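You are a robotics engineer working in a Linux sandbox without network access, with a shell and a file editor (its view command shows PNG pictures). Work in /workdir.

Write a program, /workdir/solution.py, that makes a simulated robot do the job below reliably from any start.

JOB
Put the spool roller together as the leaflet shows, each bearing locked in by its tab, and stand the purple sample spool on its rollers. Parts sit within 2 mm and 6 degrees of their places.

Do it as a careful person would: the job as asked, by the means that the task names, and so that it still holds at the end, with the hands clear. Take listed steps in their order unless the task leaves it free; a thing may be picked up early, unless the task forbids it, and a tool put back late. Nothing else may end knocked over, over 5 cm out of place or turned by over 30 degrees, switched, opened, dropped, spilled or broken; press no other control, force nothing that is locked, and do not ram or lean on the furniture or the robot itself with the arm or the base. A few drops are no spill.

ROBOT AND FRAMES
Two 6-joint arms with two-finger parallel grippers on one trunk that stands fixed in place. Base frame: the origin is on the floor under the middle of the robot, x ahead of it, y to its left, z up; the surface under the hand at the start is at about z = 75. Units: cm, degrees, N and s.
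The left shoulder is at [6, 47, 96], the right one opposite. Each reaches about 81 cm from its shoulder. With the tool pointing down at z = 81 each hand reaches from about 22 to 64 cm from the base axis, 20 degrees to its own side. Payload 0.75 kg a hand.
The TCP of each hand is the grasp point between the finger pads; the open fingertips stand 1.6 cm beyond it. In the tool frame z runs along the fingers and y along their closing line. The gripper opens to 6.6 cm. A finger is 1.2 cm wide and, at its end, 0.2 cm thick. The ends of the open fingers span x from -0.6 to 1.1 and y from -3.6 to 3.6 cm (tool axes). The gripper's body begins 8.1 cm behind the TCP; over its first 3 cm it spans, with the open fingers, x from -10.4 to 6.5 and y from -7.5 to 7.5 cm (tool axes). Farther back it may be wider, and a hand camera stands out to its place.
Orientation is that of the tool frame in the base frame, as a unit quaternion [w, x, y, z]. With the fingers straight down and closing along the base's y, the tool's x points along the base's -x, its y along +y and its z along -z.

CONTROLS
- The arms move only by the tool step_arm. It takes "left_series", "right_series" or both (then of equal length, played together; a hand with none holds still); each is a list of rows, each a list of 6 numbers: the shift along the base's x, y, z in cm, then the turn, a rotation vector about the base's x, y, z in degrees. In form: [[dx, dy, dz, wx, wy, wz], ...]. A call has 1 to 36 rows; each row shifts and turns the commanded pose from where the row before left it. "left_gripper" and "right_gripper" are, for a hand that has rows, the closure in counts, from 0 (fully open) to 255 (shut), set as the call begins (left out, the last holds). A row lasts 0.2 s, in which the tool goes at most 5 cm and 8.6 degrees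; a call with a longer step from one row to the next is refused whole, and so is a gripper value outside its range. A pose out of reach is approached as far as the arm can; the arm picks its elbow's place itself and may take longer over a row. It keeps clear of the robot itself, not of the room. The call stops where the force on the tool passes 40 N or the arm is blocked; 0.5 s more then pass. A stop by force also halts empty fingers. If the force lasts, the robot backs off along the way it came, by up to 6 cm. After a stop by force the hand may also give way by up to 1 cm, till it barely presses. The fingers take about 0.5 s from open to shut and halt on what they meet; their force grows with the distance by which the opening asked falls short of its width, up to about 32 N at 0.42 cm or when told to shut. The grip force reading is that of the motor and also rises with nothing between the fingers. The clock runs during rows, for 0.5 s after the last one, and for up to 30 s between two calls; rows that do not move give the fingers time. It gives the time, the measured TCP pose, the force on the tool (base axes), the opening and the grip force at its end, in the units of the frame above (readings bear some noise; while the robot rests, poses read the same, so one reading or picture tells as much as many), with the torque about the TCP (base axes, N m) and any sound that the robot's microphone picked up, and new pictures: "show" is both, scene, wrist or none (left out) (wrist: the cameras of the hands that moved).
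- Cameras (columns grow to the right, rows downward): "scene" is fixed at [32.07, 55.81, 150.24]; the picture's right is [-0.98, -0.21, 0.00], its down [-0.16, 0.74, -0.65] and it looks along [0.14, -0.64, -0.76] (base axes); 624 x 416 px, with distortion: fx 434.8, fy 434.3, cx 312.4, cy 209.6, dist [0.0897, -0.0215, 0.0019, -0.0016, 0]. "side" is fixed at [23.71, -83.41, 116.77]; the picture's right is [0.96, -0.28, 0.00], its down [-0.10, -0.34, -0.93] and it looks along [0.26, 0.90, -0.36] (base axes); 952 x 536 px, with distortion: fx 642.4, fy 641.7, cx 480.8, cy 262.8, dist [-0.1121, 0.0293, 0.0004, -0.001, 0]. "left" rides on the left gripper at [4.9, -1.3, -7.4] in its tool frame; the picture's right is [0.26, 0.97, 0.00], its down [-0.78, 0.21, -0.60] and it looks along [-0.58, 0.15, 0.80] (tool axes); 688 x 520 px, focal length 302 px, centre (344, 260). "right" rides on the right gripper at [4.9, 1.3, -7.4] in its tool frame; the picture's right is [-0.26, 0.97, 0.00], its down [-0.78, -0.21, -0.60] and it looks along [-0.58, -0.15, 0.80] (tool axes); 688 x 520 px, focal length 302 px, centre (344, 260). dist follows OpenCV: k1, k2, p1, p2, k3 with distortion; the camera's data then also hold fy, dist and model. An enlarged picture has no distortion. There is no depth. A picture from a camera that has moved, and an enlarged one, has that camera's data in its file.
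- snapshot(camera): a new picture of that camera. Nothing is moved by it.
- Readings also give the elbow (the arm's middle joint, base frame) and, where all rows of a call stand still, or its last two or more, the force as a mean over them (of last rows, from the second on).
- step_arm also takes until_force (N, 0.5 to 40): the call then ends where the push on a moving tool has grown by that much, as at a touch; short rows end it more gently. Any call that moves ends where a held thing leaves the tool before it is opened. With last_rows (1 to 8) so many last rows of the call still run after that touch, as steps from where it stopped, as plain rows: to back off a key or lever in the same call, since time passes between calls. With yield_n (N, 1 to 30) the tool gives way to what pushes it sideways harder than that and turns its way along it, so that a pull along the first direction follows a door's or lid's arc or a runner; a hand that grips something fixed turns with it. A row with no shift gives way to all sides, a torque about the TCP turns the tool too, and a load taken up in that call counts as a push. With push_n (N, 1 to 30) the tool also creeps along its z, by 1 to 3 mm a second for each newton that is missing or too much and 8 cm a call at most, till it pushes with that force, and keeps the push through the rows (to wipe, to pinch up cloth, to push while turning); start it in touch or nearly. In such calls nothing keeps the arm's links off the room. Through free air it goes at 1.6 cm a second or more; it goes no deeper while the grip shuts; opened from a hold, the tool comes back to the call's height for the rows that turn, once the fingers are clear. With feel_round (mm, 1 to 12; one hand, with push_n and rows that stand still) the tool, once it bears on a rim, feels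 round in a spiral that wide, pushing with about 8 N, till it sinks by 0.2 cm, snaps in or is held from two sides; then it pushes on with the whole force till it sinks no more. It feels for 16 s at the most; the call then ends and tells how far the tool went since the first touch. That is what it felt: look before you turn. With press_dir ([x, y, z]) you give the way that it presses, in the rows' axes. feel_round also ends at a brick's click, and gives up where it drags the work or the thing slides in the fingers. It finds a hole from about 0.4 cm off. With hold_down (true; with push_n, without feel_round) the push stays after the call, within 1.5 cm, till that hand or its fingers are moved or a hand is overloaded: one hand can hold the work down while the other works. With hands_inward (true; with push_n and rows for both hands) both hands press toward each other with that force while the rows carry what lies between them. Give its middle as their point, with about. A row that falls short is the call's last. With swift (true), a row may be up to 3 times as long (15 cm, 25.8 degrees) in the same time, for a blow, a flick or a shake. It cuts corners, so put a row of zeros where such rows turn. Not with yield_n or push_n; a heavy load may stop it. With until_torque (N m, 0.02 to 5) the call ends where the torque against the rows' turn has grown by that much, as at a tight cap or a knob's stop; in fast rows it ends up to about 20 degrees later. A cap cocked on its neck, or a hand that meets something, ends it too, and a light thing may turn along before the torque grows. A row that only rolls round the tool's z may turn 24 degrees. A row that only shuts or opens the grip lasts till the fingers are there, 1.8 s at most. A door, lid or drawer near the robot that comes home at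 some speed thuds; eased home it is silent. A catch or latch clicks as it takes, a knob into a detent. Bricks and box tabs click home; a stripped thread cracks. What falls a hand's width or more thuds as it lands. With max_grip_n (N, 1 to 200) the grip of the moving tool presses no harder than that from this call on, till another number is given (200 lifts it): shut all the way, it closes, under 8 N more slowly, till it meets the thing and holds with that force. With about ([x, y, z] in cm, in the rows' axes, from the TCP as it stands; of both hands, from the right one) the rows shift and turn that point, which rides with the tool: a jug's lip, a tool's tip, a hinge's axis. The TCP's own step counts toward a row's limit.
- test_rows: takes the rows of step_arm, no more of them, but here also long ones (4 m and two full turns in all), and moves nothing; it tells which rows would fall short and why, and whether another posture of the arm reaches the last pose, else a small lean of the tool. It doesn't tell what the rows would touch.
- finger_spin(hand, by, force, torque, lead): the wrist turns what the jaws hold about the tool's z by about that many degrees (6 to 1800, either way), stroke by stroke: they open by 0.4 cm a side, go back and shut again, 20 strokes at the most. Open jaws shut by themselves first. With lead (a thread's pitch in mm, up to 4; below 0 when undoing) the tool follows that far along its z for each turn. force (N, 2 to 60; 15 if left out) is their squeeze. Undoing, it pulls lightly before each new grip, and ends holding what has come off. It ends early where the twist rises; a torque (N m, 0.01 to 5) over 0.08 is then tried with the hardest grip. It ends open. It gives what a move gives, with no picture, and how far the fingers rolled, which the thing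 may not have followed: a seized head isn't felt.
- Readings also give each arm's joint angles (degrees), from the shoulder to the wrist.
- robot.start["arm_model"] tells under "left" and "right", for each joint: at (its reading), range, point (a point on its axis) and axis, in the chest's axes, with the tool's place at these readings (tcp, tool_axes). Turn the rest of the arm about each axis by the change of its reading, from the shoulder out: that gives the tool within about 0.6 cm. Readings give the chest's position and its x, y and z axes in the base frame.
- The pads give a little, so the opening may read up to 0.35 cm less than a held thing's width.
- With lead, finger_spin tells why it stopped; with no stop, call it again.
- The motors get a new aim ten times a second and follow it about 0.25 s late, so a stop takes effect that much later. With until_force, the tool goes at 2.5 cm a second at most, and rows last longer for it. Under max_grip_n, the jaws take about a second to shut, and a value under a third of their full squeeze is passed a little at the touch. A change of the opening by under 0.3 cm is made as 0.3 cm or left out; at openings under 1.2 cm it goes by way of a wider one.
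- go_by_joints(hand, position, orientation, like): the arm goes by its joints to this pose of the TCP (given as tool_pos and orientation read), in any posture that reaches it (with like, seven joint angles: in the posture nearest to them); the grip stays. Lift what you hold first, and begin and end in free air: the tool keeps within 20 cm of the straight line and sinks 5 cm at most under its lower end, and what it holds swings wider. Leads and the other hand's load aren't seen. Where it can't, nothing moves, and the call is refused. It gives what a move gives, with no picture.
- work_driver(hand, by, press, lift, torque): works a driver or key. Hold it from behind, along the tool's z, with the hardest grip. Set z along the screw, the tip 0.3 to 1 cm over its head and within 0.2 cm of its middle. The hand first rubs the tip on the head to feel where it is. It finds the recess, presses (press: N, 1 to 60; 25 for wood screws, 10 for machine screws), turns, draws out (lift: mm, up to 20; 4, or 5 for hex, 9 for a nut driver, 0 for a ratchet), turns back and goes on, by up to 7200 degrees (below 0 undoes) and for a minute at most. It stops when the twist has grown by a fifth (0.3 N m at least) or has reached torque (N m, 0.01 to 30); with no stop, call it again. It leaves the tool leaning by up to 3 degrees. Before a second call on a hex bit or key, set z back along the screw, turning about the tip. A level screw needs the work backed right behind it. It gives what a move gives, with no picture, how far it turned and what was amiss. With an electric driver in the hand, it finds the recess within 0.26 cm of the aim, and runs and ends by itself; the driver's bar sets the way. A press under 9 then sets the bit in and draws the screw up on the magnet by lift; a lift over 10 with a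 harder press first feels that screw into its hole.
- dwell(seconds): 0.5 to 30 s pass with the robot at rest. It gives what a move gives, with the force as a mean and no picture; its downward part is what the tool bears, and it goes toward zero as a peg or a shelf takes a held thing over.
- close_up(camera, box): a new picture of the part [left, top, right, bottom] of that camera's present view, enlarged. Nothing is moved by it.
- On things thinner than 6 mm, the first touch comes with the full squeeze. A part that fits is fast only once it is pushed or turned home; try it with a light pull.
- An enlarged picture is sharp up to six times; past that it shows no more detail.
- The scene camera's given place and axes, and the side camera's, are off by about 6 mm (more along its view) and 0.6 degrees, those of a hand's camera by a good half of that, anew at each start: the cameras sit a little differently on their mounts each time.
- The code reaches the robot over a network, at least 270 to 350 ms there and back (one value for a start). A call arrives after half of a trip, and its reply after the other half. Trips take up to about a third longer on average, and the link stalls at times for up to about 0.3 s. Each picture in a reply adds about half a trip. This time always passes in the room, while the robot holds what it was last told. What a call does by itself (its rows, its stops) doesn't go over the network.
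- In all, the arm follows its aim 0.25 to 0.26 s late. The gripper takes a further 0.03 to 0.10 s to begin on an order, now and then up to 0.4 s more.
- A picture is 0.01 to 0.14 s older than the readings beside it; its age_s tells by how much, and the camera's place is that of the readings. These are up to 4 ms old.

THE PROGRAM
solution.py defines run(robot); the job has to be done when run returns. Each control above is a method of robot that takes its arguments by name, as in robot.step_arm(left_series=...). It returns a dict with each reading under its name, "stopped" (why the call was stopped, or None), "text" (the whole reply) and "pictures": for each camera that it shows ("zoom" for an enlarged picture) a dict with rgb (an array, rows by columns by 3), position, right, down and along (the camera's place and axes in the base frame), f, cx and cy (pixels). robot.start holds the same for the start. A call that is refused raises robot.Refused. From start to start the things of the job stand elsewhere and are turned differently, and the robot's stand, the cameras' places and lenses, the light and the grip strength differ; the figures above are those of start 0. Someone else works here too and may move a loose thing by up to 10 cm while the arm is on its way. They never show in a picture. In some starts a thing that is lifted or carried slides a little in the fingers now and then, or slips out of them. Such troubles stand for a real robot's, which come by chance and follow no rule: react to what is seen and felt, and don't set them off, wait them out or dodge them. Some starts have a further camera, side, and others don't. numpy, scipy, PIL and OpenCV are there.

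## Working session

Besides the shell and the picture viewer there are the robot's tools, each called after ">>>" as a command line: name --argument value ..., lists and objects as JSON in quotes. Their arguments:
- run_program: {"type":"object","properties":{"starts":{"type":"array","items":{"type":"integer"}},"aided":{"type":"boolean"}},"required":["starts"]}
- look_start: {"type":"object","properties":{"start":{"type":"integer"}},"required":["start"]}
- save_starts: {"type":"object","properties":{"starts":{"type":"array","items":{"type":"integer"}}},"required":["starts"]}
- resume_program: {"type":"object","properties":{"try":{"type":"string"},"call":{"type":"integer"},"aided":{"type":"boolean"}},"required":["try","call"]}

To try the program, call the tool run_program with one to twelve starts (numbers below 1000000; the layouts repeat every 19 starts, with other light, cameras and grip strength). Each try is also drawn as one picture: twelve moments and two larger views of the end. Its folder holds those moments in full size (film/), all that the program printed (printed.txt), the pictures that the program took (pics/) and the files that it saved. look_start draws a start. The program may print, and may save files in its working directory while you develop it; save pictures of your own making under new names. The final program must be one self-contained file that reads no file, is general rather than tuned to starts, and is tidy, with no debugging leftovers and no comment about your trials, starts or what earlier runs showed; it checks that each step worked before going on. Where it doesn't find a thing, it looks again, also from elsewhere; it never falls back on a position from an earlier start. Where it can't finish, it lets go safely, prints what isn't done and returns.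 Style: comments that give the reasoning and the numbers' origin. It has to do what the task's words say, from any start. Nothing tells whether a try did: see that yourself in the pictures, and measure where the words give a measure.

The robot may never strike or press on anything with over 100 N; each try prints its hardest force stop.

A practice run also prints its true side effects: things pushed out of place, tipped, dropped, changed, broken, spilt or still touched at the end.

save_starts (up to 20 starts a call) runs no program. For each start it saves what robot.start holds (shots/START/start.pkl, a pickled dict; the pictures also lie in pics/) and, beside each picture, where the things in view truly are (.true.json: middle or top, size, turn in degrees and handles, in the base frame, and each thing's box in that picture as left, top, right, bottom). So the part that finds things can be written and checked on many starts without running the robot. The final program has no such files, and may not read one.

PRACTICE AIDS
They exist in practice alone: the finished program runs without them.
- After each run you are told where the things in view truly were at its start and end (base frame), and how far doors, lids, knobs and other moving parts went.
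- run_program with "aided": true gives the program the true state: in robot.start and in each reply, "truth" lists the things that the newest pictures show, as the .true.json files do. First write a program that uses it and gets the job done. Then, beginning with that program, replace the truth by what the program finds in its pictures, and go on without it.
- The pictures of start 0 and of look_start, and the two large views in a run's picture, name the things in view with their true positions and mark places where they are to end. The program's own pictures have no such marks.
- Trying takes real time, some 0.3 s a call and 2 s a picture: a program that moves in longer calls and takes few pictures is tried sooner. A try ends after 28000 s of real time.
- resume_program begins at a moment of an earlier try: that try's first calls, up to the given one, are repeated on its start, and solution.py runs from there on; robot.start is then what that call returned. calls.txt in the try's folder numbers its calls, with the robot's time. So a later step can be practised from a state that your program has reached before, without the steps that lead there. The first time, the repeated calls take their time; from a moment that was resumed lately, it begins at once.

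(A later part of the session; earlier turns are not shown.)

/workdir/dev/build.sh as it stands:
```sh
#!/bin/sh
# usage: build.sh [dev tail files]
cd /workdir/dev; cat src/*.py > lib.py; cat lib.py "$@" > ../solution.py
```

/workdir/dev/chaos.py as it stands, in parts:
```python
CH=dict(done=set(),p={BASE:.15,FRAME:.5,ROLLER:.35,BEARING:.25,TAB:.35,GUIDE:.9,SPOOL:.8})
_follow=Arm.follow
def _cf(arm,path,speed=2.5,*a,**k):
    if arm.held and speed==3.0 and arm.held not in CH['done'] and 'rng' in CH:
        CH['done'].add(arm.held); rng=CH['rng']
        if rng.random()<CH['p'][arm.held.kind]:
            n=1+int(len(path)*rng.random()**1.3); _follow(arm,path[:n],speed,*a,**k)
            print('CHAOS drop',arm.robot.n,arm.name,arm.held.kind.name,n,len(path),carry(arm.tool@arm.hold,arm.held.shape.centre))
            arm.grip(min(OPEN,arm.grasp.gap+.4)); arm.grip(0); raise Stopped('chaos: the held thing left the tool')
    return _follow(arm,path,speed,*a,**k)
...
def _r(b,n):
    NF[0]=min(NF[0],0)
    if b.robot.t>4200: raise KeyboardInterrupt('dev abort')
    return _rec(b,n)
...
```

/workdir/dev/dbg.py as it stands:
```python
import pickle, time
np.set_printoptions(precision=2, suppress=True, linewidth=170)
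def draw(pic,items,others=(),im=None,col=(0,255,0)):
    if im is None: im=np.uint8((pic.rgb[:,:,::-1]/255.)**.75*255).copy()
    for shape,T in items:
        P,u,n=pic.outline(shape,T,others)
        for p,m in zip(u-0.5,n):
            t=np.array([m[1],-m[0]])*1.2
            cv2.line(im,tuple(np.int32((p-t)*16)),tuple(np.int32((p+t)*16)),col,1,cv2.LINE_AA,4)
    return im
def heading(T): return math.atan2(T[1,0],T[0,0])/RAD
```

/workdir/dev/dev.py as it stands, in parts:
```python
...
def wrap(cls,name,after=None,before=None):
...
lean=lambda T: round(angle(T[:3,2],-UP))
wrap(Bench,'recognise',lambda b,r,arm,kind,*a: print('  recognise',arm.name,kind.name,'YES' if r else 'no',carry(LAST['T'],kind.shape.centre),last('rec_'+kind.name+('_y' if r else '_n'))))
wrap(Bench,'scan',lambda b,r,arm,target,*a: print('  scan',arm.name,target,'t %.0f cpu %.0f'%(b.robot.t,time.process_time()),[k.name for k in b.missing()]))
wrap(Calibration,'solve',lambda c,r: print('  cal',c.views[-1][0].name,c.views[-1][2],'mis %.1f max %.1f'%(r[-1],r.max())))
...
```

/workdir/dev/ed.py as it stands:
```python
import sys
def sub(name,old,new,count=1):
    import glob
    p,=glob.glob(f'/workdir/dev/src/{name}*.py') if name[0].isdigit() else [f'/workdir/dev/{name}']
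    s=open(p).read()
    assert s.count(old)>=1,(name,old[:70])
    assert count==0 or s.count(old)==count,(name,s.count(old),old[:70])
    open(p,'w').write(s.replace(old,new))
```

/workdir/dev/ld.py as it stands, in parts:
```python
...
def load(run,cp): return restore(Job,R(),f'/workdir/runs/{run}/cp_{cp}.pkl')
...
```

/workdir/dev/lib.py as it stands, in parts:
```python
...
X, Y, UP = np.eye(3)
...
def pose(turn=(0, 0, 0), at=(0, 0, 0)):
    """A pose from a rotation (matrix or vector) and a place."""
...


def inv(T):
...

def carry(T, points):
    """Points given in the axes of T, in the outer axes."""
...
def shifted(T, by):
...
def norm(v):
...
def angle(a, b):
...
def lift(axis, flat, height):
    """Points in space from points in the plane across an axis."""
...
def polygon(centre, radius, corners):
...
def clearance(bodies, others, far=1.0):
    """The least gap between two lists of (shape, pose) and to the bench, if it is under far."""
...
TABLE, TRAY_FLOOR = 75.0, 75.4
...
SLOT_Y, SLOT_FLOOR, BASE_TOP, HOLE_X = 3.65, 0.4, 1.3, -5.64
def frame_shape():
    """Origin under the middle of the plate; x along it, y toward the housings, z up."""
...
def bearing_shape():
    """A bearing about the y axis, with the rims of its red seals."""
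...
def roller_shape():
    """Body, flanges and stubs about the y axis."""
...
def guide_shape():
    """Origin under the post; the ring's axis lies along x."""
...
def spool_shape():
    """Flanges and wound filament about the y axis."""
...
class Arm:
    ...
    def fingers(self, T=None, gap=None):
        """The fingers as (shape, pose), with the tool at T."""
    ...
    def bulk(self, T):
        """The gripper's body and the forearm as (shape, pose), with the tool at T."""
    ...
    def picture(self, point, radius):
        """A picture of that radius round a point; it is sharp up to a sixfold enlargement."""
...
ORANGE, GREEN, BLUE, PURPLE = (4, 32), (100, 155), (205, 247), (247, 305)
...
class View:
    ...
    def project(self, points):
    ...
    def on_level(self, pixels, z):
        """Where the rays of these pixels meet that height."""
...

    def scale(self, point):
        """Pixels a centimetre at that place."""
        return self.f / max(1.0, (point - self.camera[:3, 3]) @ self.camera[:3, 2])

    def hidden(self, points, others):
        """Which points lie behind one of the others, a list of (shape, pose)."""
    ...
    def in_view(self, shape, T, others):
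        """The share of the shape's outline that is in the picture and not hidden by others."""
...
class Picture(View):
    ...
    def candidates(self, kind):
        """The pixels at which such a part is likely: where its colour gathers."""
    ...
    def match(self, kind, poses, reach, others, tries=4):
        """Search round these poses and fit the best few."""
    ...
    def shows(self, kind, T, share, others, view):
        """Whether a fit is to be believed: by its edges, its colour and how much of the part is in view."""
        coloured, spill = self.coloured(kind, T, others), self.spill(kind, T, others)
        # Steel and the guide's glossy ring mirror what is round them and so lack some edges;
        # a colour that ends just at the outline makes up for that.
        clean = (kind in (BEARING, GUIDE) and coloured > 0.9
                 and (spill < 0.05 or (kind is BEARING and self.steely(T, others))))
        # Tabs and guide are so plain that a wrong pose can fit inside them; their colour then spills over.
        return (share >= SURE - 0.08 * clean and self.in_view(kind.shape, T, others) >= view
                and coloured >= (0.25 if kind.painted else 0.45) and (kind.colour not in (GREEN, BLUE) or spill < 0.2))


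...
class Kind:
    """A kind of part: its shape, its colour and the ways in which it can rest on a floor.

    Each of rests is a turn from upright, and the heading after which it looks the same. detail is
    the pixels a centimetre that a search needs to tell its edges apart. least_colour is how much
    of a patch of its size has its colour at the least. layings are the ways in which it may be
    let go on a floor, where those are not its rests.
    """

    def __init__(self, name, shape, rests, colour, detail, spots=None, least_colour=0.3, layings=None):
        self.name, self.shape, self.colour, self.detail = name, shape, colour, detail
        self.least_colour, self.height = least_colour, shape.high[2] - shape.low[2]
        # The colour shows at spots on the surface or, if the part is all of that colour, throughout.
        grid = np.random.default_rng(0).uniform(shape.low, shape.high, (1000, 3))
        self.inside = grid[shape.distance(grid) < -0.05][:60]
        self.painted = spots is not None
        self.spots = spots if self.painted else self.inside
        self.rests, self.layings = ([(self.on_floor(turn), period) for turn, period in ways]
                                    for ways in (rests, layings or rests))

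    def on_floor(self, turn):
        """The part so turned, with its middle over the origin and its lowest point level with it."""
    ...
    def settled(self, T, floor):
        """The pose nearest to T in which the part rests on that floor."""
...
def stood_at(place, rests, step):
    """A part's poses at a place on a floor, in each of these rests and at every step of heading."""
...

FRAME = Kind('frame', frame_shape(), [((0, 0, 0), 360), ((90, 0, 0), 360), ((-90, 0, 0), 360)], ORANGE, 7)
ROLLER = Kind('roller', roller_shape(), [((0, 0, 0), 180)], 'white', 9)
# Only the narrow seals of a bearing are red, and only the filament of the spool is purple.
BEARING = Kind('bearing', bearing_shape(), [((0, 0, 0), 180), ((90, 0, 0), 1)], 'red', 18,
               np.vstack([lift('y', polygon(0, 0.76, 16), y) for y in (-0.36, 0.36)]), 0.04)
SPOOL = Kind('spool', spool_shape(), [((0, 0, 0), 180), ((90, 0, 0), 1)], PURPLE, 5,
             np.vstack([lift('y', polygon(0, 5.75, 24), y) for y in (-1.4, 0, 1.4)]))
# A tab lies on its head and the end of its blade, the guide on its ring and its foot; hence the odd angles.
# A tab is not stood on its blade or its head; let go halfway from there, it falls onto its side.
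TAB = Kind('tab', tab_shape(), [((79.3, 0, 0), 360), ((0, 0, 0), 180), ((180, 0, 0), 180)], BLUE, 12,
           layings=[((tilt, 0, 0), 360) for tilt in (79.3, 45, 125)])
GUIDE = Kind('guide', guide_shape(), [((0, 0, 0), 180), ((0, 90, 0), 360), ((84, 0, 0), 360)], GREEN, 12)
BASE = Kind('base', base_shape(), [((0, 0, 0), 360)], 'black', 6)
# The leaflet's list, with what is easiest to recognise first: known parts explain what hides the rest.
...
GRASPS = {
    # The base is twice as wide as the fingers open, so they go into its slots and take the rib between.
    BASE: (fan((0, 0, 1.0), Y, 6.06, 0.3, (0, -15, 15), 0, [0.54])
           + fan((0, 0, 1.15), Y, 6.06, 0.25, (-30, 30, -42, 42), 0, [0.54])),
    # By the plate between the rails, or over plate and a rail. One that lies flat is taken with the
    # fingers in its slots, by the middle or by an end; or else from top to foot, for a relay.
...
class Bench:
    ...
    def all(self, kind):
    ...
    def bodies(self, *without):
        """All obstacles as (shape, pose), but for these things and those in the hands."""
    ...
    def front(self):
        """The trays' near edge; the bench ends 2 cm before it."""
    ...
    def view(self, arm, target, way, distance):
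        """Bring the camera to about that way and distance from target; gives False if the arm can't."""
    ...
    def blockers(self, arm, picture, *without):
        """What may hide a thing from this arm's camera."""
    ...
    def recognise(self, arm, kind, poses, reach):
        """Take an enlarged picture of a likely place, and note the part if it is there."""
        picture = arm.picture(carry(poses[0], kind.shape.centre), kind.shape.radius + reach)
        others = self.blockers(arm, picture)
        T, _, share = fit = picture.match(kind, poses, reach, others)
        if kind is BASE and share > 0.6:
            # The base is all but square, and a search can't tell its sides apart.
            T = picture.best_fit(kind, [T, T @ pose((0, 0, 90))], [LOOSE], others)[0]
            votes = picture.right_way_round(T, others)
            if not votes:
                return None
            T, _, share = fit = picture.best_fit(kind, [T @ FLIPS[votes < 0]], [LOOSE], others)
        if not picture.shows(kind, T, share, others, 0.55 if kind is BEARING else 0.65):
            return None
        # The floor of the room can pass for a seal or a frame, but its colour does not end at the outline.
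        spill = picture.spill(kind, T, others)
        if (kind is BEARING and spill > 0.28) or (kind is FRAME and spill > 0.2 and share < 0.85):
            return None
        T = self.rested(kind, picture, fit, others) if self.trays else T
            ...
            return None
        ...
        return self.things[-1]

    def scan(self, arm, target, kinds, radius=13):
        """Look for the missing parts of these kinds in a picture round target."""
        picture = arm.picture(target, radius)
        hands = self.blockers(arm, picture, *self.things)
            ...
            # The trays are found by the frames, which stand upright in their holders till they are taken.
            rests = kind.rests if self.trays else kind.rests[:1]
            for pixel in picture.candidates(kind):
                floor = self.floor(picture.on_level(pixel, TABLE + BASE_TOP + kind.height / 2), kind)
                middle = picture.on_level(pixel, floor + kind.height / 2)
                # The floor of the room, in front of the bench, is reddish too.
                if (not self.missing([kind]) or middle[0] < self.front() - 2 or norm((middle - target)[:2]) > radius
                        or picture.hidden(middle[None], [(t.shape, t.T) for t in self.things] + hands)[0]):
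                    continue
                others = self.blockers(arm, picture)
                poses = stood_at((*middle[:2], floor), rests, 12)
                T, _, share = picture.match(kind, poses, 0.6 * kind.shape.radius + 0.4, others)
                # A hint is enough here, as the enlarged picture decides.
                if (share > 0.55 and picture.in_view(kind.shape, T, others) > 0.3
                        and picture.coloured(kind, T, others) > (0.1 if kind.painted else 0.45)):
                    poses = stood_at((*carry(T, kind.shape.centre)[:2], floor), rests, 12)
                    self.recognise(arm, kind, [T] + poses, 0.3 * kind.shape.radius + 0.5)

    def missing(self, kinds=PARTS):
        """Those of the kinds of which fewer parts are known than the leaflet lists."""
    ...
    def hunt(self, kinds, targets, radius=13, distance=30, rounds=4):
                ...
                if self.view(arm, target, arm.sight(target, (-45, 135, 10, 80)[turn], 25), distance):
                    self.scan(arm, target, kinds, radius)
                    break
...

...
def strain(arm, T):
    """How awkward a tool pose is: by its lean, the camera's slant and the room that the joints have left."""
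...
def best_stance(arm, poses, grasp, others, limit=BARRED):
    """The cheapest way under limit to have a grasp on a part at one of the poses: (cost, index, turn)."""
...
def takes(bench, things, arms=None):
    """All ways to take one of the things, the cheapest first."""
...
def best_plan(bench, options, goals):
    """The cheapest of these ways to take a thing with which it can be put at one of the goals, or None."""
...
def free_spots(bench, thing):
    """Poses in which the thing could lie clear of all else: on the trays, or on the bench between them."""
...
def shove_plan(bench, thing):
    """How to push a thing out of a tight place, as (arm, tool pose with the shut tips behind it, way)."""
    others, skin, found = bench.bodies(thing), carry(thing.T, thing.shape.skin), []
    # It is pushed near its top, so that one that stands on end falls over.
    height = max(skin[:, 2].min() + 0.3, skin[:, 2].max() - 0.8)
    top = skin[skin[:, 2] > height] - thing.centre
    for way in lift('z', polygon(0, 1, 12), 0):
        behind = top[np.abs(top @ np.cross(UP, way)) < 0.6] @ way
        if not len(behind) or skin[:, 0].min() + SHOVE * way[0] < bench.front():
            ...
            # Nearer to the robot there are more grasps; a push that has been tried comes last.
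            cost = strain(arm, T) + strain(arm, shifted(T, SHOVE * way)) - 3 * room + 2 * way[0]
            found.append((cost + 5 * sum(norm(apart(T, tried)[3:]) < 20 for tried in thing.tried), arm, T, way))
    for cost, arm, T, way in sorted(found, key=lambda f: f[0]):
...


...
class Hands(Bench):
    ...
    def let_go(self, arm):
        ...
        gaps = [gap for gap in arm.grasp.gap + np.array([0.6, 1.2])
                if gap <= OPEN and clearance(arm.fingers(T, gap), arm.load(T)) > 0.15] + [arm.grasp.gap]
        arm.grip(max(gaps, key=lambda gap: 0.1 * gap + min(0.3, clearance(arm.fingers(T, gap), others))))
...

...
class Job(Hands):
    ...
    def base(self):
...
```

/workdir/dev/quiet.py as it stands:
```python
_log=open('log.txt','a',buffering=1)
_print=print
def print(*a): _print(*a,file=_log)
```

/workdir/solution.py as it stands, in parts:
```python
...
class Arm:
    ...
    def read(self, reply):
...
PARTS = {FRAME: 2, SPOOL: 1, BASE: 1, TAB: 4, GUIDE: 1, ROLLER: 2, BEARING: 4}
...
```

```bash
cd /workdir/runs; grep -n "CHAOS\|Trying\|FOUND\|put_down\|== CP\|SHOVE\|shoved\| take " 049_start195/log.txt | sed 's/  */ /g; s/\[ /[/g' | cut -c1-150 | tail -42 | head -26; cat ../dev/mc.py | head -70
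```

```text
320:== CP 572 build_in tab t 1230 cpu 122 pics 161
322: take 575 right tab cost 0.9 w 2.20 gap 3.10 lean 0 [36.8 -38.99 77.19]
326:CHAOS drop 585 right tab 6 12 [41.66 -28.31 81.99]
328:Trying again: chaos: the held thing left the tool
333: FOUND tab [41.22 -26.69 76.16] up [-0.04 0.99 -0.13] yaw 180
334:== CP 591 build_in tab t 1268 cpu 125 pics 166
336: take 594 left tab cost 2.4 w 2.20 gap 3.10 lean 15 [43.85 11.41 77.17]
360:== CP 636 build_in tab t 1357 cpu 130 pics 173
362: take 639 left tab cost 3.9 w 2.20 gap 3.10 lean 30 [38.21 11.51 77.18]
398:== CP 687 build_in tab t 1456 cpu 134 pics 180
401: SHOVE 692 tab [41.19 -26.79 76.14] up [-0.04 0.99 -0.13]
405: FOUND tab [41.18 -26.74 76.17] up [-0.04 1. -0.06] yaw -180
409: FOUND tab [42.94 -26.91 76.17] up [0. 1. -0.08] yaw -168
410: shoved [42.94 -26.91 76.17] up [0. 1. -0.08]
411: SHOVE 709 tab [42.94 -26.91 76.17] up [0. 1. -0.08]
415: FOUND tab [42.91 -27.03 76.38] up [0.03 1. -0.08] yaw -168
416:Trying again: no finger reaches the tab
418:== CP 712 build_in tab t 1516 cpu 145 pics 188
421: SHOVE 716 tab [42.89 -26.94 76.28] up [0.03 1. -0.08]
425: FOUND tab [42.92 -27. 76.3 ] up [0.02 1. -0.08] yaw -168
426:Trying again: no finger reaches the tab
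428:== CP 719 build_in tab t 1534 cpu 152 pics 192
429: SHOVE 719 tab [42.92 -27. 76.3 ] up [0.02 1. -0.08]
433: FOUND tab [42.91 -27.03 76.38] up [0.03 1. -0.08] yaw -168
434:Trying again: no finger reaches the tab
436:== CP 722 build_in tab t 1540 cpu 155 pics 194
# usage: mc.py make kind n  |  mc.py test kind [part of 2]
import sys,os,re
os.chdir('/tmp'); exec(open('/workdir/dev/ld.py').read())
from scipy.optimize import minimize
from scipy.ndimage import maximum_filter
rng=np.random.default_rng(1)
_D={}
def dense(shape):
    if id(shape) not in _D:
        ax=[np.arange(l-0.0,h+0.1,0.1 if shape.radius<9 else 0.2) for l,h in zip(shape.low,shape.high)]
        g=np.stack(np.meshgrid(*ax,indexing='ij'),-1).reshape(-1,3)
        d=np.concatenate([shape.distance(g[i:i+20000]) for i in range(0,len(g),20000)])
        _D[id(shape)]=(np.vstack([g[(d<0.02)&(d>-0.11)],shape.skin]),g[d<0].mean(0))
    return _D[id(shape)]
def cps(run,kind):
    out=[]
    for l in open(f'/workdir/runs/{run}/log.txt'):
        m=re.match(r'== CP (\d+) build_in (\w+)',l)
        if m and m[2]==kind: out.append(int(m[1]))
    return out
RUNS=sorted(d for d in os.listdir('/workdir/runs') if d[:3] in('042','047'))
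def goals_of(b,kind):
    g=next(g for g in b.groups if g[0].kind is kind and not all(p.thing for p in g))
    return [b.base.T@p.T for p in g if not p.thing]
def drop(b,thing,goals):
    kind=thing.kind; a,g=thing.centre,carry(goals[rng.integers(len(goals))],kind.shape.centre)
    u=rng.choice([0,rng.random(),1],p=[.45,.3,.25]); p=(a+(g-a)*u)[:2]+rng.normal(0,2.0 if u<1 else 3.5,2)
    o=p-15; H=np.zeros((300,300)); H[:]=TABLE
    for tray in b.trays:
        xy=np.stack(np.meshgrid(np.arange(300),np.arange(300),indexing='ij'),-1)*.1+o
        q=carry(inv(tray),np.c_[xy.reshape(-1,2),np.zeros(90000)])[:,:2]-(0,TRAY_Y)
        H[(np.abs(q)<(10,16.5)).all(1).reshape(300,300)]=TRAY_FLOOR
    for shape,T in b.bodies(thing):
        if shape.radius>40 or norm(carry(T,shape.centre)[:2]-p)>shape.radius+10: continue
        P=carry(T,dense(shape)[0]); ij=np.int32((P[:,:2]-o)*10+.5); k=((ij>=0)&(ij<300)).all(1)
        np.maximum.at(H,(ij[k,0],ij[k,1]),P[k,2])
    H=maximum_filter(H,2)
    pts,com=dense(kind.shape); pts=pts[rng.permutation(len(pts))[:4000]]-com
    W={FRAME:[.15,.3,.55],TAB:[.8,0,.2],BEARING:[.35,.65],ROLLER:[1],GUIDE:[.05,.6,.35],SPOOL:[.5,.5]}[kind]
    ri=rng.choice(len(W),p=W); R0=kind.rests[ri][0][:3,:3]
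    yaw=heading(thing.T)+rng.normal(0,20) if kind in(FRAME,ROLLER,SPOOL) else rng.uniform(0,360)
    R0=rot((0,0,yaw))@R0
    def z(w):
        P=pts@(rot((*w,0))@R0).T; ij=np.int32((P[:,:2]+15)*10+.5)
        return (H[ij[:,0],ij[:,1]]-P[:,2]).max()
    r=minimize(z,[0,0],method='Nelder-Mead',options=dict(initial_simplex=[[0,0],[6,0],[0,6]],xatol=.3,fatol=.003))
    R=rot((*r.x,0))@R0; T=pose(R,np.r_[p,r.fun]-R@com)
    low=carry(T,kind.shape.skin)[:,2].min()
    if norm(r.x)>(35 if ri else 12 if kind in(FRAME,GUIDE) else 35) or low>b.floor(np.r_[p,0],kind)+.85 or p[0]<b.front(): return None
    return T,ri,norm(r.x),u
def setup(c):
    b=load(c['run'],c['cp']); b.foot.thing=b.all(BASE)[0]; t=b.things[c['i']]; t.T=c['T']
    return b,t,goals_of(b,t.kind)
def EXTRA(b,t,goals):
    up=[s for s in free_spots(b,t) if s[2,2]>.99]
    if relay_plan(b,[t],up)[0]: return 'two'
    try: a,T,way=shove_plan(b,t); print('  shove',t.centre,a.name,way,'lean %.0f'%angle(T[:3,2],-UP)); return 'shove'
    except Failed: return None
if __name__=='__main__' and sys.argv[1]=='make':
    kind=KINDS[sys.argv[2]]; out=[]
    while len(out)<int(sys.argv[3]):
        run=rng.choice(RUNS); c=cps(run,kind.name)
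        if not c: continue
        cp=int(rng.choice(c)); b=load(run,cp); b.foot.thing=b.all(BASE)[0]
        if b.holder() or not b.loose(kind): continue
        t=b.loose(kind)[rng.integers(len(b.loose(kind)))]; r=drop(b,t,goals_of(b,kind))
        if r: out.append(dict(run=run,cp=cp,i=b.things.index(t),T=r[0],rest=r[1],tilt=r[2],u=r[3]))
    pickle.dump(out,open(f'/workdir/dev/mc_{kind.name}.pkl','wb'))
if __name__=='__main__' and sys.argv[1]=='test':
    cases=pickle.load(open(f'/workdir/dev/mc_{sys.argv[2]}.pkl','rb')); res=collections.Counter(); bad=[]; worst=0
```

```bash
cd /workdir/dev; cat > t2.py <<'EOF'
from ld import *
b=load('049_start195',722); b.foot.thing=b.all(BASE)[0]
t,=[t for t in b.all(TAB) if t.seat is None]
print(t.T, carry(inv(b.trays[1]),t.centre), b.base.centre)
skin=carry(t.T,t.shape.skin); print(skin.min(0),skin.max(0))
others=b.bodies(t)
print('takes',[(round(p.cost,1),p.grasp.width) for p in takes(b,[t])])
for g in GRASPS[TAB]:
  for turn in g.turns:
    T=t.T@turn@g.pose
    if T[2,2]<-0.45:
        s=strain(b.right,T)
        if s<100: print(g.width,round(g.gap,2),'lean %.0f strain %.1f'%(angle(T[:3,2],-UP),s),'fing %.2f'%clearance(b.right.fingers(T,g.gap),others),'bulk %.2f'%clearance(b.right.bulk(T),others),[round(clearance(b.right.fingers(T,g.gap),[o]),2) for o in others if clearance(b.right.fingers(T,g.gap),[o])<.2])
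EOF
python3 t2.py
```

```text
[[ -0.98   0.01  -0.21  43.29]
 [ -0.21   0.09   0.97 -28.78]
 [  0.03   1.    -0.08  76.53]
 [  0.     0.     0.     1.  ]] [-0.95 -0.91  0.98] [ 38.12 -11.87  75.66]
[ 41.32 -29.09  75.62] [ 44.75 -25.04  76.95]
takes [(np.float64(5.9), 1.2), (np.float64(6.0), 1.2), (np.float64(6.1), 1.2), (np.float64(7.3), 1.2), (np.float64(9.1), 1.2), (np.float64(10.2), 1.2)]
2.2 3.1 lean 55 strain 5.9 fing -0.11 bulk -1.40 [np.float64(0.05), np.float64(-0.11)]
2.2 2.7 lean 55 strain 5.9 fing -0.13 bulk -1.40 [np.float64(0.04), np.float64(-0.13)]
2.2 3.1 lean 55 strain 3.8 fing -0.23 bulk -1.40 [np.float64(-0.23), np.float64(-0.19)]
2.2 2.7 lean 55 strain 3.8 fing -0.23 bulk -1.40 [np.float64(-0.23), np.float64(-0.16)]
2.2 3.1 lean 45 strain 4.2 fing -0.23 bulk -1.39 [np.float64(-0.23)]
2.2 2.7 lean 45 strain 4.2 fing -0.02 bulk -1.39 [np.float64(-0.02)]
2.2 3.1 lean 45 strain 2.7 fing -0.24 bulk -1.25 [np.float64(-0.24)]
2.2 2.7 lean 45 strain 2.7 fing -0.23 bulk -1.25 [np.float64(-0.23)]
2.2 3.1 lean 35 strain 2.6 fing -0.23 bulk -0.57 [np.float64(-0.23)]
2.2 2.7 lean 35 strain 2.6 fing -0.23 bulk -0.57 [np.float64(-0.23)]
2.2 3.1 lean 35 strain 1.8 fing -0.21 bulk -0.58 [np.float64(-0.21)]
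2.2 2.7 lean 35 strain 1.8 fing -0.24 bulk -0.58 [np.float64(-0.24)]
2.2 3.1 lean 20 strain 0.9 fing -0.24 bulk 1.00 [np.float64(-0.24)]
2.2 2.7 lean 20 strain 0.9 fing -0.25 bulk 1.00 [np.float64(-0.25)]
2.2 3.1 lean 20 strain 0.9 fing -0.21 bulk 1.00 [np.float64(-0.21)]
2.2 2.7 lean 20 strain 0.9 fing -0.25 bulk 1.00 [np.float64(-0.25)]
2.2 3.1 lean 5 strain 0.5 fing -0.25 bulk 1.00 [np.float64(-0.25)]
2.2 2.7 lean 5 strain 0.5 fing -0.21 bulk 1.00 [np.float64(-0.21)]
2.2 3.1 lean 5 strain 0.5 fing -0.24 bulk 1.00 [np.float64(-0.24)]
2.2 2.7 lean 5 strain 0.5 fing -0.22 bulk 1.00 [np.float64(-0.22)]
2.2 3.1 lean 10 strain 0.6 fing -0.24 bulk 1.00 [np.float64(-0.24)]
2.2 2.7 lean 10 strain 0.6 fing -0.23 bulk 1.00 [np.float64(-0.23)]
2.2 3.1 lean 10 strain 0.6 fing -0.24 bulk 1.00 [np.float64(-0.24)]
2.2 2.7 lean 10 strain 0.6 fing -0.22 bulk 1.00 [np.float64(-0.22)]
2.2 3.1 lean 21 strain 1.0 fing -0.19 bulk 1.00 [np.float64(-0.19)]
2.2 3.1 lean 21 strain 1.0 fing -0.19 bulk 1.00 [np.float64(-0.19)]
1.2 2.2 lean 33 strain 5.0 fing 0.06 bulk 1.00 [np.float64(0.06)]
1.2 2.2 lean 33 strain 4.3 fing 0.06 bulk 1.00 [np.float64(0.06)]
1.2 2.2 lean 19 strain 1.0 fing 0.06 bulk 1.00 [np.float64(0.06)]
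1.2 2.2 lean 19 strain 1.2 fing 0.06 bulk 1.00 [np.float64(0.06)]
1.2 2.2 lean 5 strain 0.5 fing 0.04 bulk 1.00 [np.float64(0.04)]
1.2 2.2 lean 5 strain 0.5 fing 0.04 bulk 1.00 [np.float64(0.04)]
1.2 2.2 lean 22 strain 1.0 fing 0.05 bulk 1.00 [np.float64(0.05)]
1.2 2.2 lean 22 strain 2.3 fing 0.05 bulk 1.00 [np.float64(0.05)]
1.2 2.2 lean 37 strain 2.0 fing 0.06 bulk 1.00 [np.float64(0.06)]
1.2 2.2 lean 37 strain 4.5 fing 0.05 bulk 1.00 [np.float64(0.05)]
3.0 3.9 lean 10 strain 0.6 fing -0.09 bulk 1.00 [np.float64(-0.09)]
3.0 3.5 lean 10 strain 0.6 fing -0.13 bulk 1.00 [np.float64(-0.13)]
3.0 3.9 lean 10 strain 0.6 fing -0.09 bulk 1.00 [np.float64(-0.09)]
3.0 3.5 lean 10 strain 0.6 fing -0.12 bulk 1.00 [np.float64(-0.12)]
3.0 3.9 lean 20 strain 0.9 fing -0.08 bulk 1.00 [np.float64(-0.08)]
3.0 3.5 lean 20 strain 0.9 fing -0.04 bulk 1.00 [np.float64(-0.04)]
3.0 3.9 lean 20 strain 0.9 fing -0.08 bulk 1.00 [np.float64(-0.08)]
3.0 3.5 lean 20 strain 0.9 fing -0.04 bulk 1.00 [np.float64(-0.04)]
3.0 3.9 lean 25 strain 1.3 fing -0.07 bulk 1.00 [np.float64(-0.07)]
3.0 3.5 lean 25 strain 1.3 fing -0.10 bulk 1.00 [np.float64(-0.1)]
3.0 3.9 lean 25 strain 1.2 fing -0.08 bulk 1.00 [np.float64(-0.08)]
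3.0 3.5 lean 25 strain 1.2 fing -0.10 bulk 1.00 [np.float64(-0.1)]
3.0 3.9 lean 35 strain 1.8 fing -0.04 bulk -0.26 [np.float64(-0.04)]
3.0 3.5 lean 35 strain 1.8 fing -0.02 bulk -0.26 [np.float64(-0.02)]
3.0 3.9 lean 35 strain 2.6 fing -0.04 bulk 0.13 [np.float64(-0.04)]
3.0 3.5 lean 35 strain 2.6 fing -0.02 bulk 0.13 [np.float64(-0.02)]
3.0 3.9 lean 40 strain 3.4 fing -0.08 bulk 1.00 [np.float64(-0.08)]
3.0 3.5 lean 40 strain 3.4 fing -0.11 bulk 1.00 [np.float64(-0.11)]
3.0 3.9 lean 40 strain 2.2 fing -0.11 bulk 0.92 [np.float64(-0.11)]
3.0 3.5 lean 40 strain 2.2 fing -0.11 bulk 0.92 [np.float64(-0.11)]
3.0 3.9 lean 50 strain 3.2 fing -0.09 bulk -0.81 [np.float64(-0.09), np.float64(0.07)]
3.0 3.5 lean 50 strain 3.2 fing -0.09 bulk -0.81 [np.float64(-0.09), np.float64(0.09)]
3.0 3.9 lean 50 strain 5.0 fing -0.10 bulk -1.33 [np.float64(-0.1)]
3.0 3.5 lean 50 strain 5.0 fing -0.09 bulk -1.33 [np.float64(-0.09)]
3.0 3.9 lean 45 strain 4.2 fing -0.15 bulk 0.70 [np.float64(-0.15)]
3.0 3.5 lean 45 strain 4.2 fing -0.01 bulk 0.70 [np.float64(-0.01)]
3.0 3.9 lean 45 strain 2.7 fing -0.15 bulk -0.06 [np.float64(-0.15)]
3.0 3.5 lean 45 strain 2.7 fing -0.14 bulk -0.06 [np.float64(-0.14)]
```

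```bash
cd /workdir/dev; cat > t2.py <<'EOF'
from ld import *
b=load('049_start195',722); b.foot.thing=b.all(BASE)[0]
t,=[t for t in b.all(TAB) if t.seat is None]
g=next(g for g in b.groups if g[0].kind is TAB); goals=[b.base.T@p.T for p in g if not p.thing]; print([G[:3,3] for G in goals],b.trays[0][:3,3],b.trays[1][:3,3],b.front())
sp=free_spots(b,t); print(len(sp)); opt=takes(b,[t]); now=t.T; n=collections.Counter()
t0=time.time()
for s in sp[::3]:
    f=best_plan(b,opt,[s]); t.T=TAB.settled(s,carry(s,t.shape.skin)[:,2].min()); sec=best_plan(b,takes(b,[t]),goals); t.T=now
    n[round(angle(s[:3,2],UP)),bool(f),bool(sec)]+=1
print(n,time.time()-t0)
for arm in b.arms:
  for gr in GRASPS[TAB]:
    c,i,turn=best_stance(arm,goals,gr,b.bodies(t))
    if i is not None: print(arm.name,gr.width,round(gr.gap,1),'ahead',gr.pose[:3,2],'%.1f'%c)
EOF
python3 t2.py | head -60
```

```text
[array([ 41.61, -15.9 ,  78.19])] [43.58  0.62 75.4 ] [ 42.   -27.98  75.4 ] 31.7991647924916
863
Counter({(125, False, True): 38, (45, False, True): 37, (125, False, False): 35, (45, True, False): 32, (79, False, True): 25, (125, True, True): 24, (45, False, False): 24, (79, True, False): 24, (79, True, True): 16, (125, True, False): 16, (45, True, True): 10, (79, False, False): 7}) 37.360034227371216
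left 2.2 3.1 ahead [ 0.    0.77 -0.64] 5.3
left 2.2 2.7 ahead [ 0.    0.77 -0.64] 5.3
left 2.2 3.1 ahead [ 0.    0.77 -0.64] 7.5
left 2.2 2.7 ahead [ 0.    0.77 -0.64] 7.5
left 2.2 3.1 ahead [ 0.    0.87 -0.5 ] 6.3
left 2.2 2.7 ahead [ 0.    0.87 -0.5 ] 6.3
right 2.2 3.1 ahead [ 0.  0. -1.] 0.7
right 2.2 2.7 ahead [ 0.  0. -1.] 0.7
right 2.2 3.1 ahead [ 0.  0. -1.] 0.7
right 2.2 2.7 ahead [ 0.  0. -1.] 0.7
right 2.2 3.1 ahead [ 0.    0.26 -0.97] 0.9
right 2.2 2.7 ahead [ 0.    0.26 -0.97] 0.9
right 2.2 3.1 ahead [ 0.    0.26 -0.97] 0.9
right 2.2 2.7 ahead [ 0.    0.26 -0.97] 0.9
right 2.2 3.1 ahead [ 0.    0.5  -0.87] 1.7
right 2.2 2.7 ahead [ 0.    0.5  -0.87] 1.7
right 2.2 3.1 ahead [ 0.    0.5  -0.87] 2.1
right 2.2 2.7 ahead [ 0.    0.5  -0.87] 2.1
right 2.2 3.1 ahead [ 0.    0.64 -0.77] 2.5
right 2.2 2.7 ahead [ 0.    0.64 -0.77] 2.5
right 2.2 3.1 ahead [ 0.    0.64 -0.77] 3.5
right 2.2 2.7 ahead [ 0.    0.64 -0.77] 3.5
right 2.2 3.1 ahead [ 0.    0.77 -0.64] 3.5
right 2.2 2.7 ahead [ 0.    0.77 -0.64] 3.5
right 2.2 3.1 ahead [ 0.    0.77 -0.64] 5.3
right 2.2 2.7 ahead [ 0.    0.77 -0.64] 5.3
right 2.2 3.1 ahead [ 0.    0.87 -0.5 ] 5.6
right 2.2 2.7 ahead [ 0.    0.87 -0.5 ] 5.6
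right 2.2 3.1 ahead [ 0.    0.87 -0.5 ] 8.1
right 2.2 2.7 ahead [ 0.    0.87 -0.5 ] 8.1
right 1.2 2.1 ahead [ 0.  0. -1.] 0.7
right 1.2 1.7 ahead [ 0.  0. -1.] 0.7
right 1.2 2.1 ahead [ 0.  0. -1.] 0.7
right 1.2 1.7 ahead [ 0.  0. -1.] 0.7
right 1.2 2.1 ahead [-0.26  0.   -0.97] 0.9
right 1.2 1.7 ahead [-0.26  0.   -0.97] 0.9
right 1.2 2.1 ahead [-0.26  0.   -0.97] 1.0
right 1.2 1.7 ahead [-0.26  0.   -0.97] 1.0
right 1.2 2.1 ahead [-0.5   0.   -0.87] 1.7
right 1.2 1.7 ahead [-0.5   0.   -0.87] 1.7
right 1.2 2.1 ahead [-0.5   0.   -0.87] 2.1
right 1.2 1.7 ahead [-0.5   0.   -0.87] 2.1
```

```bash
cd /workdir/runs; awk '/== CP 722/{f=1} f' 049_start195/log.txt | sed 's/  */ /g; s/\[ /[/g' | cut -c1-150 | head -40
```

```text
== CP 722 build_in tab t 1540 cpu 155 pics 194
 look tab True [42.9 -26.95 76.28] [-0.04 0.07 -0.09 -0.22 -0.21 -0.55] sp 0.00 sh 0.81 vw 0.98 col 1.00 p136_look_tab
 SHOVE 725 tab [42.9 -26.95 76.28] up [0.03 1. -0.09]
 FIND AGAIN tab [42.9 -26.95 76.28]
 recognise right tab YES [42.94 -27.02 76.36] sp 0.02 sh 0.85 vw 1.00 col 0.97 p137_rec_tab_y
 scan right [42.9 -26.95 76. ] t 1557 cpu 162 []
 FOUND tab [42.94 -27.02 76.36] up [0.03 1. -0.08] yaw -168
Trying again: no finger reaches the tab
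 recover 728 [(6.58, array([-8.46, 11.88, -31.92, -22.99, -23.76, 87.1 ]))]
== CP 728 build_in tab t 1557 cpu 162 pics 198
 look tab True [42.92 -26.95 76.31] [-0.03 0.07 -0.04 -0.27 -0.15 -0.42] sp 0.00 sh 0.81 vw 0.98 col 1.00 p138_look_tab
 SHOVE 731 tab [42.92 -26.95 76.31] up [0.03 1. -0.08]
 FIND AGAIN tab [42.92 -26.95 76.31]
 recognise right tab YES [42.94 -27.04 76.31] sp 0.02 sh 0.81 vw 0.98 col 0.97 p139_rec_tab_y
 scan right [42.92 -26.95 76. ] t 1574 cpu 168 []
 FOUND tab [42.94 -27.04 76.31] up [0.02 1. -0.08] yaw -168
Trying again: no finger reaches the tab
 recover 734 [(6.58, array([-8.46, 11.88, -31.92, -22.99, -23.76, 87.1 ]))]
== CP 734 build_in tab t 1574 cpu 169 pics 202
 SHOVE 734 tab [42.94 -27.04 76.31] up [0.02 1. -0.08]
 FIND AGAIN tab [42.94 -27.04 76.31]
 recognise right tab YES [42.97 -26.88 76.11] sp 0.02 sh 0.77 vw 0.87 col 0.96 p140_rec_tab_y
 scan right [42.94 -27.04 76. ] t 1580 cpu 172 []
 FOUND tab [42.97 -26.88 76.11] up [-0.01 1. -0.08] yaw -168
Trying again: no finger reaches the tab
 recover 737 [(6.58, array([-8.46, 11.88, -31.92, -22.99, -23.76, 87.1 ]))]
== CP 737 build_in tab t 1580 cpu 172 pics 204
 SHOVE 737 tab [42.97 -26.88 76.11] up [-0.01 1. -0.08]
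 FIND AGAIN tab [42.97 -26.88 76.11]
 recognise right tab YES [42.93 -26.99 76.33] sp 0.02 sh 0.87 vw 0.98 col 0.97 p141_rec_tab_y
 scan right [42.97 -26.88 76. ] t 1586 cpu 175 []
 FOUND tab [42.93 -26.99 76.33] up [0.02 1. -0.08] yaw -168
Trying again: no finger reaches the tab
Traceback (most recent call last):
 File "solution.py", line 2726, in finish
 try: f()
 ~^^
 File "solution.py", line 2582, in work
 self.recover(in_a_row)
 ~~~~~~~~~~~~^^^^^^^^^^
```

```bash
cd /workdir/dev; cat > f2.py <<'EOF'
from ed import sub
sub('85','''arm.load(T)) > 0.15] + [arm.grasp.gap]''','''arm.load(T)) > 0] + [arm.grasp.gap]''')
# leaning poses
sub('50','''    of a patch of its size has its colour at the least. layings are the ways in which it may be
    let go on a floor, where those are not its rests.
    """

    def __init__(self, name, shape, rests, colour, detail, spots=None, least_colour=0.3, layings=None):''',
'''    of a patch of its size has its colour at the least. layings are the ways in which it may be
    let go on a floor, where those are not its rests; leanings are turns in which it may lean on something.
    """

    def __init__(self, name, shape, rests, colour, detail, spots=None, least_colour=0.3, layings=None, leanings=()):''')
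sub('50','''        self.rests, self.layings = ([(self.on_floor(turn), period) for turn, period in ways]
                                    for ways in (rests, layings or rests))
''','''        self.rests, self.layings, self.leanings = ([(self.on_floor(turn), period) for turn, period in ways]
                                                   for ways in (rests, layings or rests, [(t, 360) for t in leanings]))
''')
sub('50','''FRAME = Kind('frame', frame_shape(), [((0, 0, 0), 360), ((90, 0, 0), 360), ((-90, 0, 0), 360)], ORANGE, 7)
ROLLER = Kind('roller', roller_shape(), [((0, 0, 0), 180)], 'white', 9)
# Only the narrow seals of a bearing are red, and only the filament of the spool is purple.
BEARING = Kind('bearing', bearing_shape(), [((0, 0, 0), 180), ((90, 0, 0), 1)], 'red', 18,
               np.vstack([lift('y', polygon(0, 0.76, 16), y) for y in (-0.36, 0.36)]), 0.04)
SPOOL = Kind('spool', spool_shape(), [((0, 0, 0), 180), ((90, 0, 0), 1)], PURPLE, 5,
             np.vstack([lift('y', polygon(0, 5.75, 24), y) for y in (-1.4, 0, 1.4)]))
''','''def tilts(axis, *angles):
    return [axis * turn for turn in angles]


# A fit catches an edge from 3 mm off, so the leanings of a large part lie closer than those of a small one.
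FRAME = Kind('frame', frame_shape(), [((0, 0, 0), 360), ((90, 0, 0), 360), ((-90, 0, 0), 360)], ORANGE, 7,
             leanings=tilts(X, -72, -54, -36, -18, 18, 36, 54, 72) + tilts(Y, -30, -15, 15, 30))
ROLLER = Kind('roller', roller_shape(), [((0, 0, 0), 180)], 'white', 9, leanings=tilts(X, *range(12, 80, 12)))
# Only the narrow seals of a bearing are red, and only the filament of the spool is purple; when
# the spool lies flat, its flange leaves just a strip of that in view.
BEARING = Kind('bearing', bearing_shape(), [((0, 0, 0), 180), ((90, 0, 0), 1)], 'red', 18,
               np.vstack([lift('y', polygon(0, 0.76, 16), y) for y in (-0.36, 0.36)]), 0.04, leanings=tilts(X, 30, 60))
SPOOL = Kind('spool', spool_shape(), [((0, 0, 0), 180), ((90, 0, 0), 1)], PURPLE, 5,
             np.vstack([lift('y', polygon(0, 5.75, 24), y) for y in (-1.4, 0, 1.4)]), 0.08,
             leanings=tilts(X, *range(10, 90, 10)))
''')
sub('50','''           layings=[((tilt, 0, 0), 360) for tilt in (79.3, 45, 125)])
GUIDE = Kind('guide', guide_shape(), [((0, 0, 0), 180), ((0, 90, 0), 360), ((84, 0, 0), 360)], GREEN, 12)
''','''           layings=[(turn, 360) for turn in tilts(X, 79.3, 45, 125)], leanings=tilts(X, 27, 53, 105, 130, 155))
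GUIDE = Kind('guide', guide_shape(), [((0, 0, 0), 180), ((0, 90, 0), 360), ((84, 0, 0), 360)], GREEN, 12,
             leanings=tilts(X, 28, 56, 110, 135) + tilts(Y, 30, 60, 115, 140))
''')
sub('70','''    def scan(self, arm, target, kinds, radius=13):
        """Look for the missing parts of these kinds in a picture round target."""
''','''    def scan(self, arm, target, kinds, radius, leaning):
        """Look for the missing parts of these kinds in a picture round target; with leaning, also for such as lean."""
''')
sub('70','''            rests = kind.rests if self.trays else kind.rests[:1]
            for pixel in picture.candidates(kind):
                floor = self.floor(picture.on_level(pixel, TABLE + BASE_TOP + kind.height / 2), kind)
                middle = picture.on_level(pixel, floor + kind.height / 2)
                # The floor of the room, in front of the bench, is reddish too.
                if (not self.missing([kind]) or middle[0] < self.front() - 2 or norm((middle - target)[:2]) > radius
                        or picture.hidden(middle[None], [(t.shape, t.T) for t in self.things] + hands)[0]):
                    continue
                others = self.blockers(arm, picture)
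                poses = stood_at((*middle[:2], floor), rests, 12)
                T, _, share = picture.match(kind, poses, 0.6 * kind.shape.radius + 0.4, others)
                # A hint is enough here, as the enlarged picture decides.
                if (share > 0.55 and picture.in_view(kind.shape, T, others) > 0.3
                        and picture.coloured(kind, T, others) > (0.1 if kind.painted else 0.45)):
                    poses = stood_at((*carry(T, kind.shape.centre)[:2], floor), rests, 12)
                    self.recognise(arm, kind, [T] + poses, 0.3 * kind.shape.radius + 0.5)
''','''            rests = kind.rests + kind.leanings * leaning if self.trays else kind.rests[:1]
            # The spool's colour may show at its rim alone; all others have theirs near the middle.
            reach = kind.shape.radius * (1 if kind is SPOOL else 0.6) + 0.4
            for pixel in picture.candidates(kind):
                floor = self.floor(picture.on_level(pixel, TABLE + BASE_TOP + kind.height / 2), kind)
                middle = picture.on_level(pixel, floor + kind.height / 2)
                # What leans on the assembly may show in front of it.
                known = [(t.shape, t.T) for t in self.things if not leaning or t.kind is kind or t.seat is None]
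                # The floor of the room, in front of the bench, is reddish too.
                if (not self.missing([kind]) or (middle[0] < self.front() - 2 and kind is not SPOOL)
                        or norm((middle - target)[:2]) > radius or picture.hidden(middle[None], known + hands)[0]):
                    continue
                others = self.blockers(arm, picture)
                T, _, share = picture.match(kind, picture.sighted(kind, middle, floor, rests), reach, others)
                # A hint is enough here, as the enlarged picture decides.
                if (share > 0.55 and picture.in_view(kind.shape, T, others) > 0.3
                        and picture.coloured(kind, T, others) > (0.1 if kind.painted else 0.45)):
                    poses = picture.sighted(kind, carry(T, kind.shape.centre), floor, rests)
                    self.recognise(arm, kind, [T] + poses, 0.3 * kind.shape.radius + 0.5)
''')
sub('70','''                    self.scan(arm, target, kinds, radius)''','''                    self.scan(arm, target, kinds, radius, leaning=turn > 0)''')
sub('70','''others, 0.55 if kind is BEARING else 0.65):''','''others, {BEARING: 0.55, SPOOL: 0.45}.get(kind, 0.65)):''')
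sub('40','''    def scale(self, point):''','''    def sighted(self, kind, point, floor, rests):
        """A part's poses on a floor, at every 12 degrees of heading, with its middle on the sight line to point."""
        poses = stood_at((0, 0, floor), rests, 12)
        middles = [carry(T, kind.shape.centre) for T in poses]
        return [shifted(T, self.on_level(self.project(point), at[2]) - at) for T, at in zip(poses, middles)]

    def scale(self, point):''')
sub('40','''        coloured, spill = self.coloured(kind, T, others), self.spill(kind, T, others)
''','''        # Seen along its axis the spool shows no purple, but no chance fit of so large a thing is that good.
        coloured, spill = self.coloured(kind, T, others, kind is SPOOL and share > 0.85), self.spill(kind, T, others)
''')
# shove nearer the top too
sub('80','''    # It is pushed near its top, so that one that stands on end falls over.
    height = max(skin[:, 2].min() + 0.3, skin[:, 2].max() - 0.8)
    top = skin[skin[:, 2] > height] - thing.centre
    for way in lift('z', polygon(0, 1, 12), 0):
        behind''','''    # It is pushed near its top, so that one that stands on end falls over; nearer still, the tips pass over holders.
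    for way, depth in itertools.product(lift('z', polygon(0, 1, 12), 0), (0.8, 0.35)):
        height = max(skin[:, 2].min() + 0.3, skin[:, 2].max() - depth)
        top = skin[skin[:, 2] > height] - thing.centre
        behind''')
sub('80','''- 3 * room + 2 * way[0]
''','''- 3 * room + 2 * way[0] - 3 * depth
''')
EOF
PYTHONPATH=. python3 f2.py; ./build.sh; python3 lint.py; awk 'length>120' lib.py; cat > t2.py <<'EOF'
from ld import *
for cp in (712,734,737):
    b=load('049_start195',cp); b.foot.thing=b.all(BASE)[0]
    t,=[t for t in b.all(TAB) if t.seat is None]; t0=time.time()
    a,T,way=shove_plan(b,t); print(a.name,way,T[:3,3]-t.centre,angle(T[:3,2],-UP),time.time()-t0)
EOF
python3 t2.py; cat src/10_geo.py | sed -n 1,40p
```

```text
undefined set()
attrs set()
unused ['run'] []
right [-0.97  0.26  0.  ] [ 2.41 -1.01  1.82] 0.00011459347208369784 0.5019845962524414
right [-0.97  0.26  0.  ] [ 2.41 -1.01  1.82] 0.00011459347208369784 0.5395298004150391
right [-0.97 -0.26  0.  ] [2.09 0.2  1.81] 0.00011459347208369784 0.42506837844848633
"""Put the spool roller together as the leaflet shows, and stand the sample spool on its rollers.

The parts fit with less than a millimetre of play, while the arms' readings are off by several
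millimetres and degrees and their joints are soft. So the program
  1. calibrates both arms against the two side frames, as the hand cameras see them,
  2. finds each part by laying the edges of its model on enlarged pictures,
  3. chooses arm and grasp by reach and clearance, and relays a part that no one grasp serves,
  4. measures the part in the fingers and its place just before they meet, and feels the rest,
  5. checks the part in a picture before it goes on, and takes a failed step up again.

Units are cm, degrees and N. A pose is a 4 x 4 matrix, in the robot's axes unless said otherwise;
"base" always means the roller's base plate. A nudge is a shift and a rotation vector: six numbers.
"""
import collections
import contextlib
import copy
import functools
import itertools
import math

import cv2
import numpy as np
from scipy.ndimage import gaussian_filter1d
from scipy.spatial import ConvexHull

# -------------------------------------------------------------------------------------------- Poses

X, Y, UP = np.eye(3)
RAD = math.pi / 180


def rot(vector):
    """The rotation matrix of a rotation vector."""
    return cv2.Rodrigues(np.asarray(vector, float) * RAD)[0]


def rotvec(R):
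    """The rotation vector of a rotation matrix."""
    return cv2.Rodrigues(np.ascontiguousarray(R))[0].ravel() / RAD
```

```bash
cd /workdir/dev; python3 - <<'EOF'
from ed import sub
sub('dev.py',"wrap(Bench,'scan',lambda b,r,arm,target,*a: print","wrap(Bench,'scan',lambda b,r,arm,target,*a,**k: print")
open('dev.py','a').write("wrap(Picture,'right_way_round',lambda p,r,*a: print('  ends',r))\n")
sub('chaos.py',"if b.robot.t>4200: raise KeyboardInterrupt('dev abort')","if b.robot.t>3900 or n>4: raise KeyboardInterrupt('dev abort')")
sub('chaos.py',"p={BASE:.15,FRAME:.5,ROLLER:.35,BEARING:.25,TAB:.35,GUIDE:.9,SPOOL:.8}","p={BASE:.3,FRAME:.55,ROLLER:.5,BEARING:.2,TAB:.2,GUIDE:.6,SPOOL:.9}")
sub('chaos.py',"n=1+int(len(path)*rng.random()**1.3)","n=1+int(len(path)*rng.random()**0.8)")
EOF
./build.sh dbg.py quiet.py dev.py chaos.py; python3 -c "import ast;ast.parse(open('../solution.py').read())"; cat > t3.py <<'EOF'
# offline: scan on saved pictures, with leanings, for timing and false positives
from ld import *
b=load('049_start195',722); b.foot.thing=b.all(BASE)[0]
for k in PARTS: print(k.name,len(stood_at((0,0,0),k.rests+k.leanings,12)))
EOF
python3 t3.py
```

```text
frame 450
spool 256
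base 30
tab 210
guide 315
roller 195
bearing 76
```

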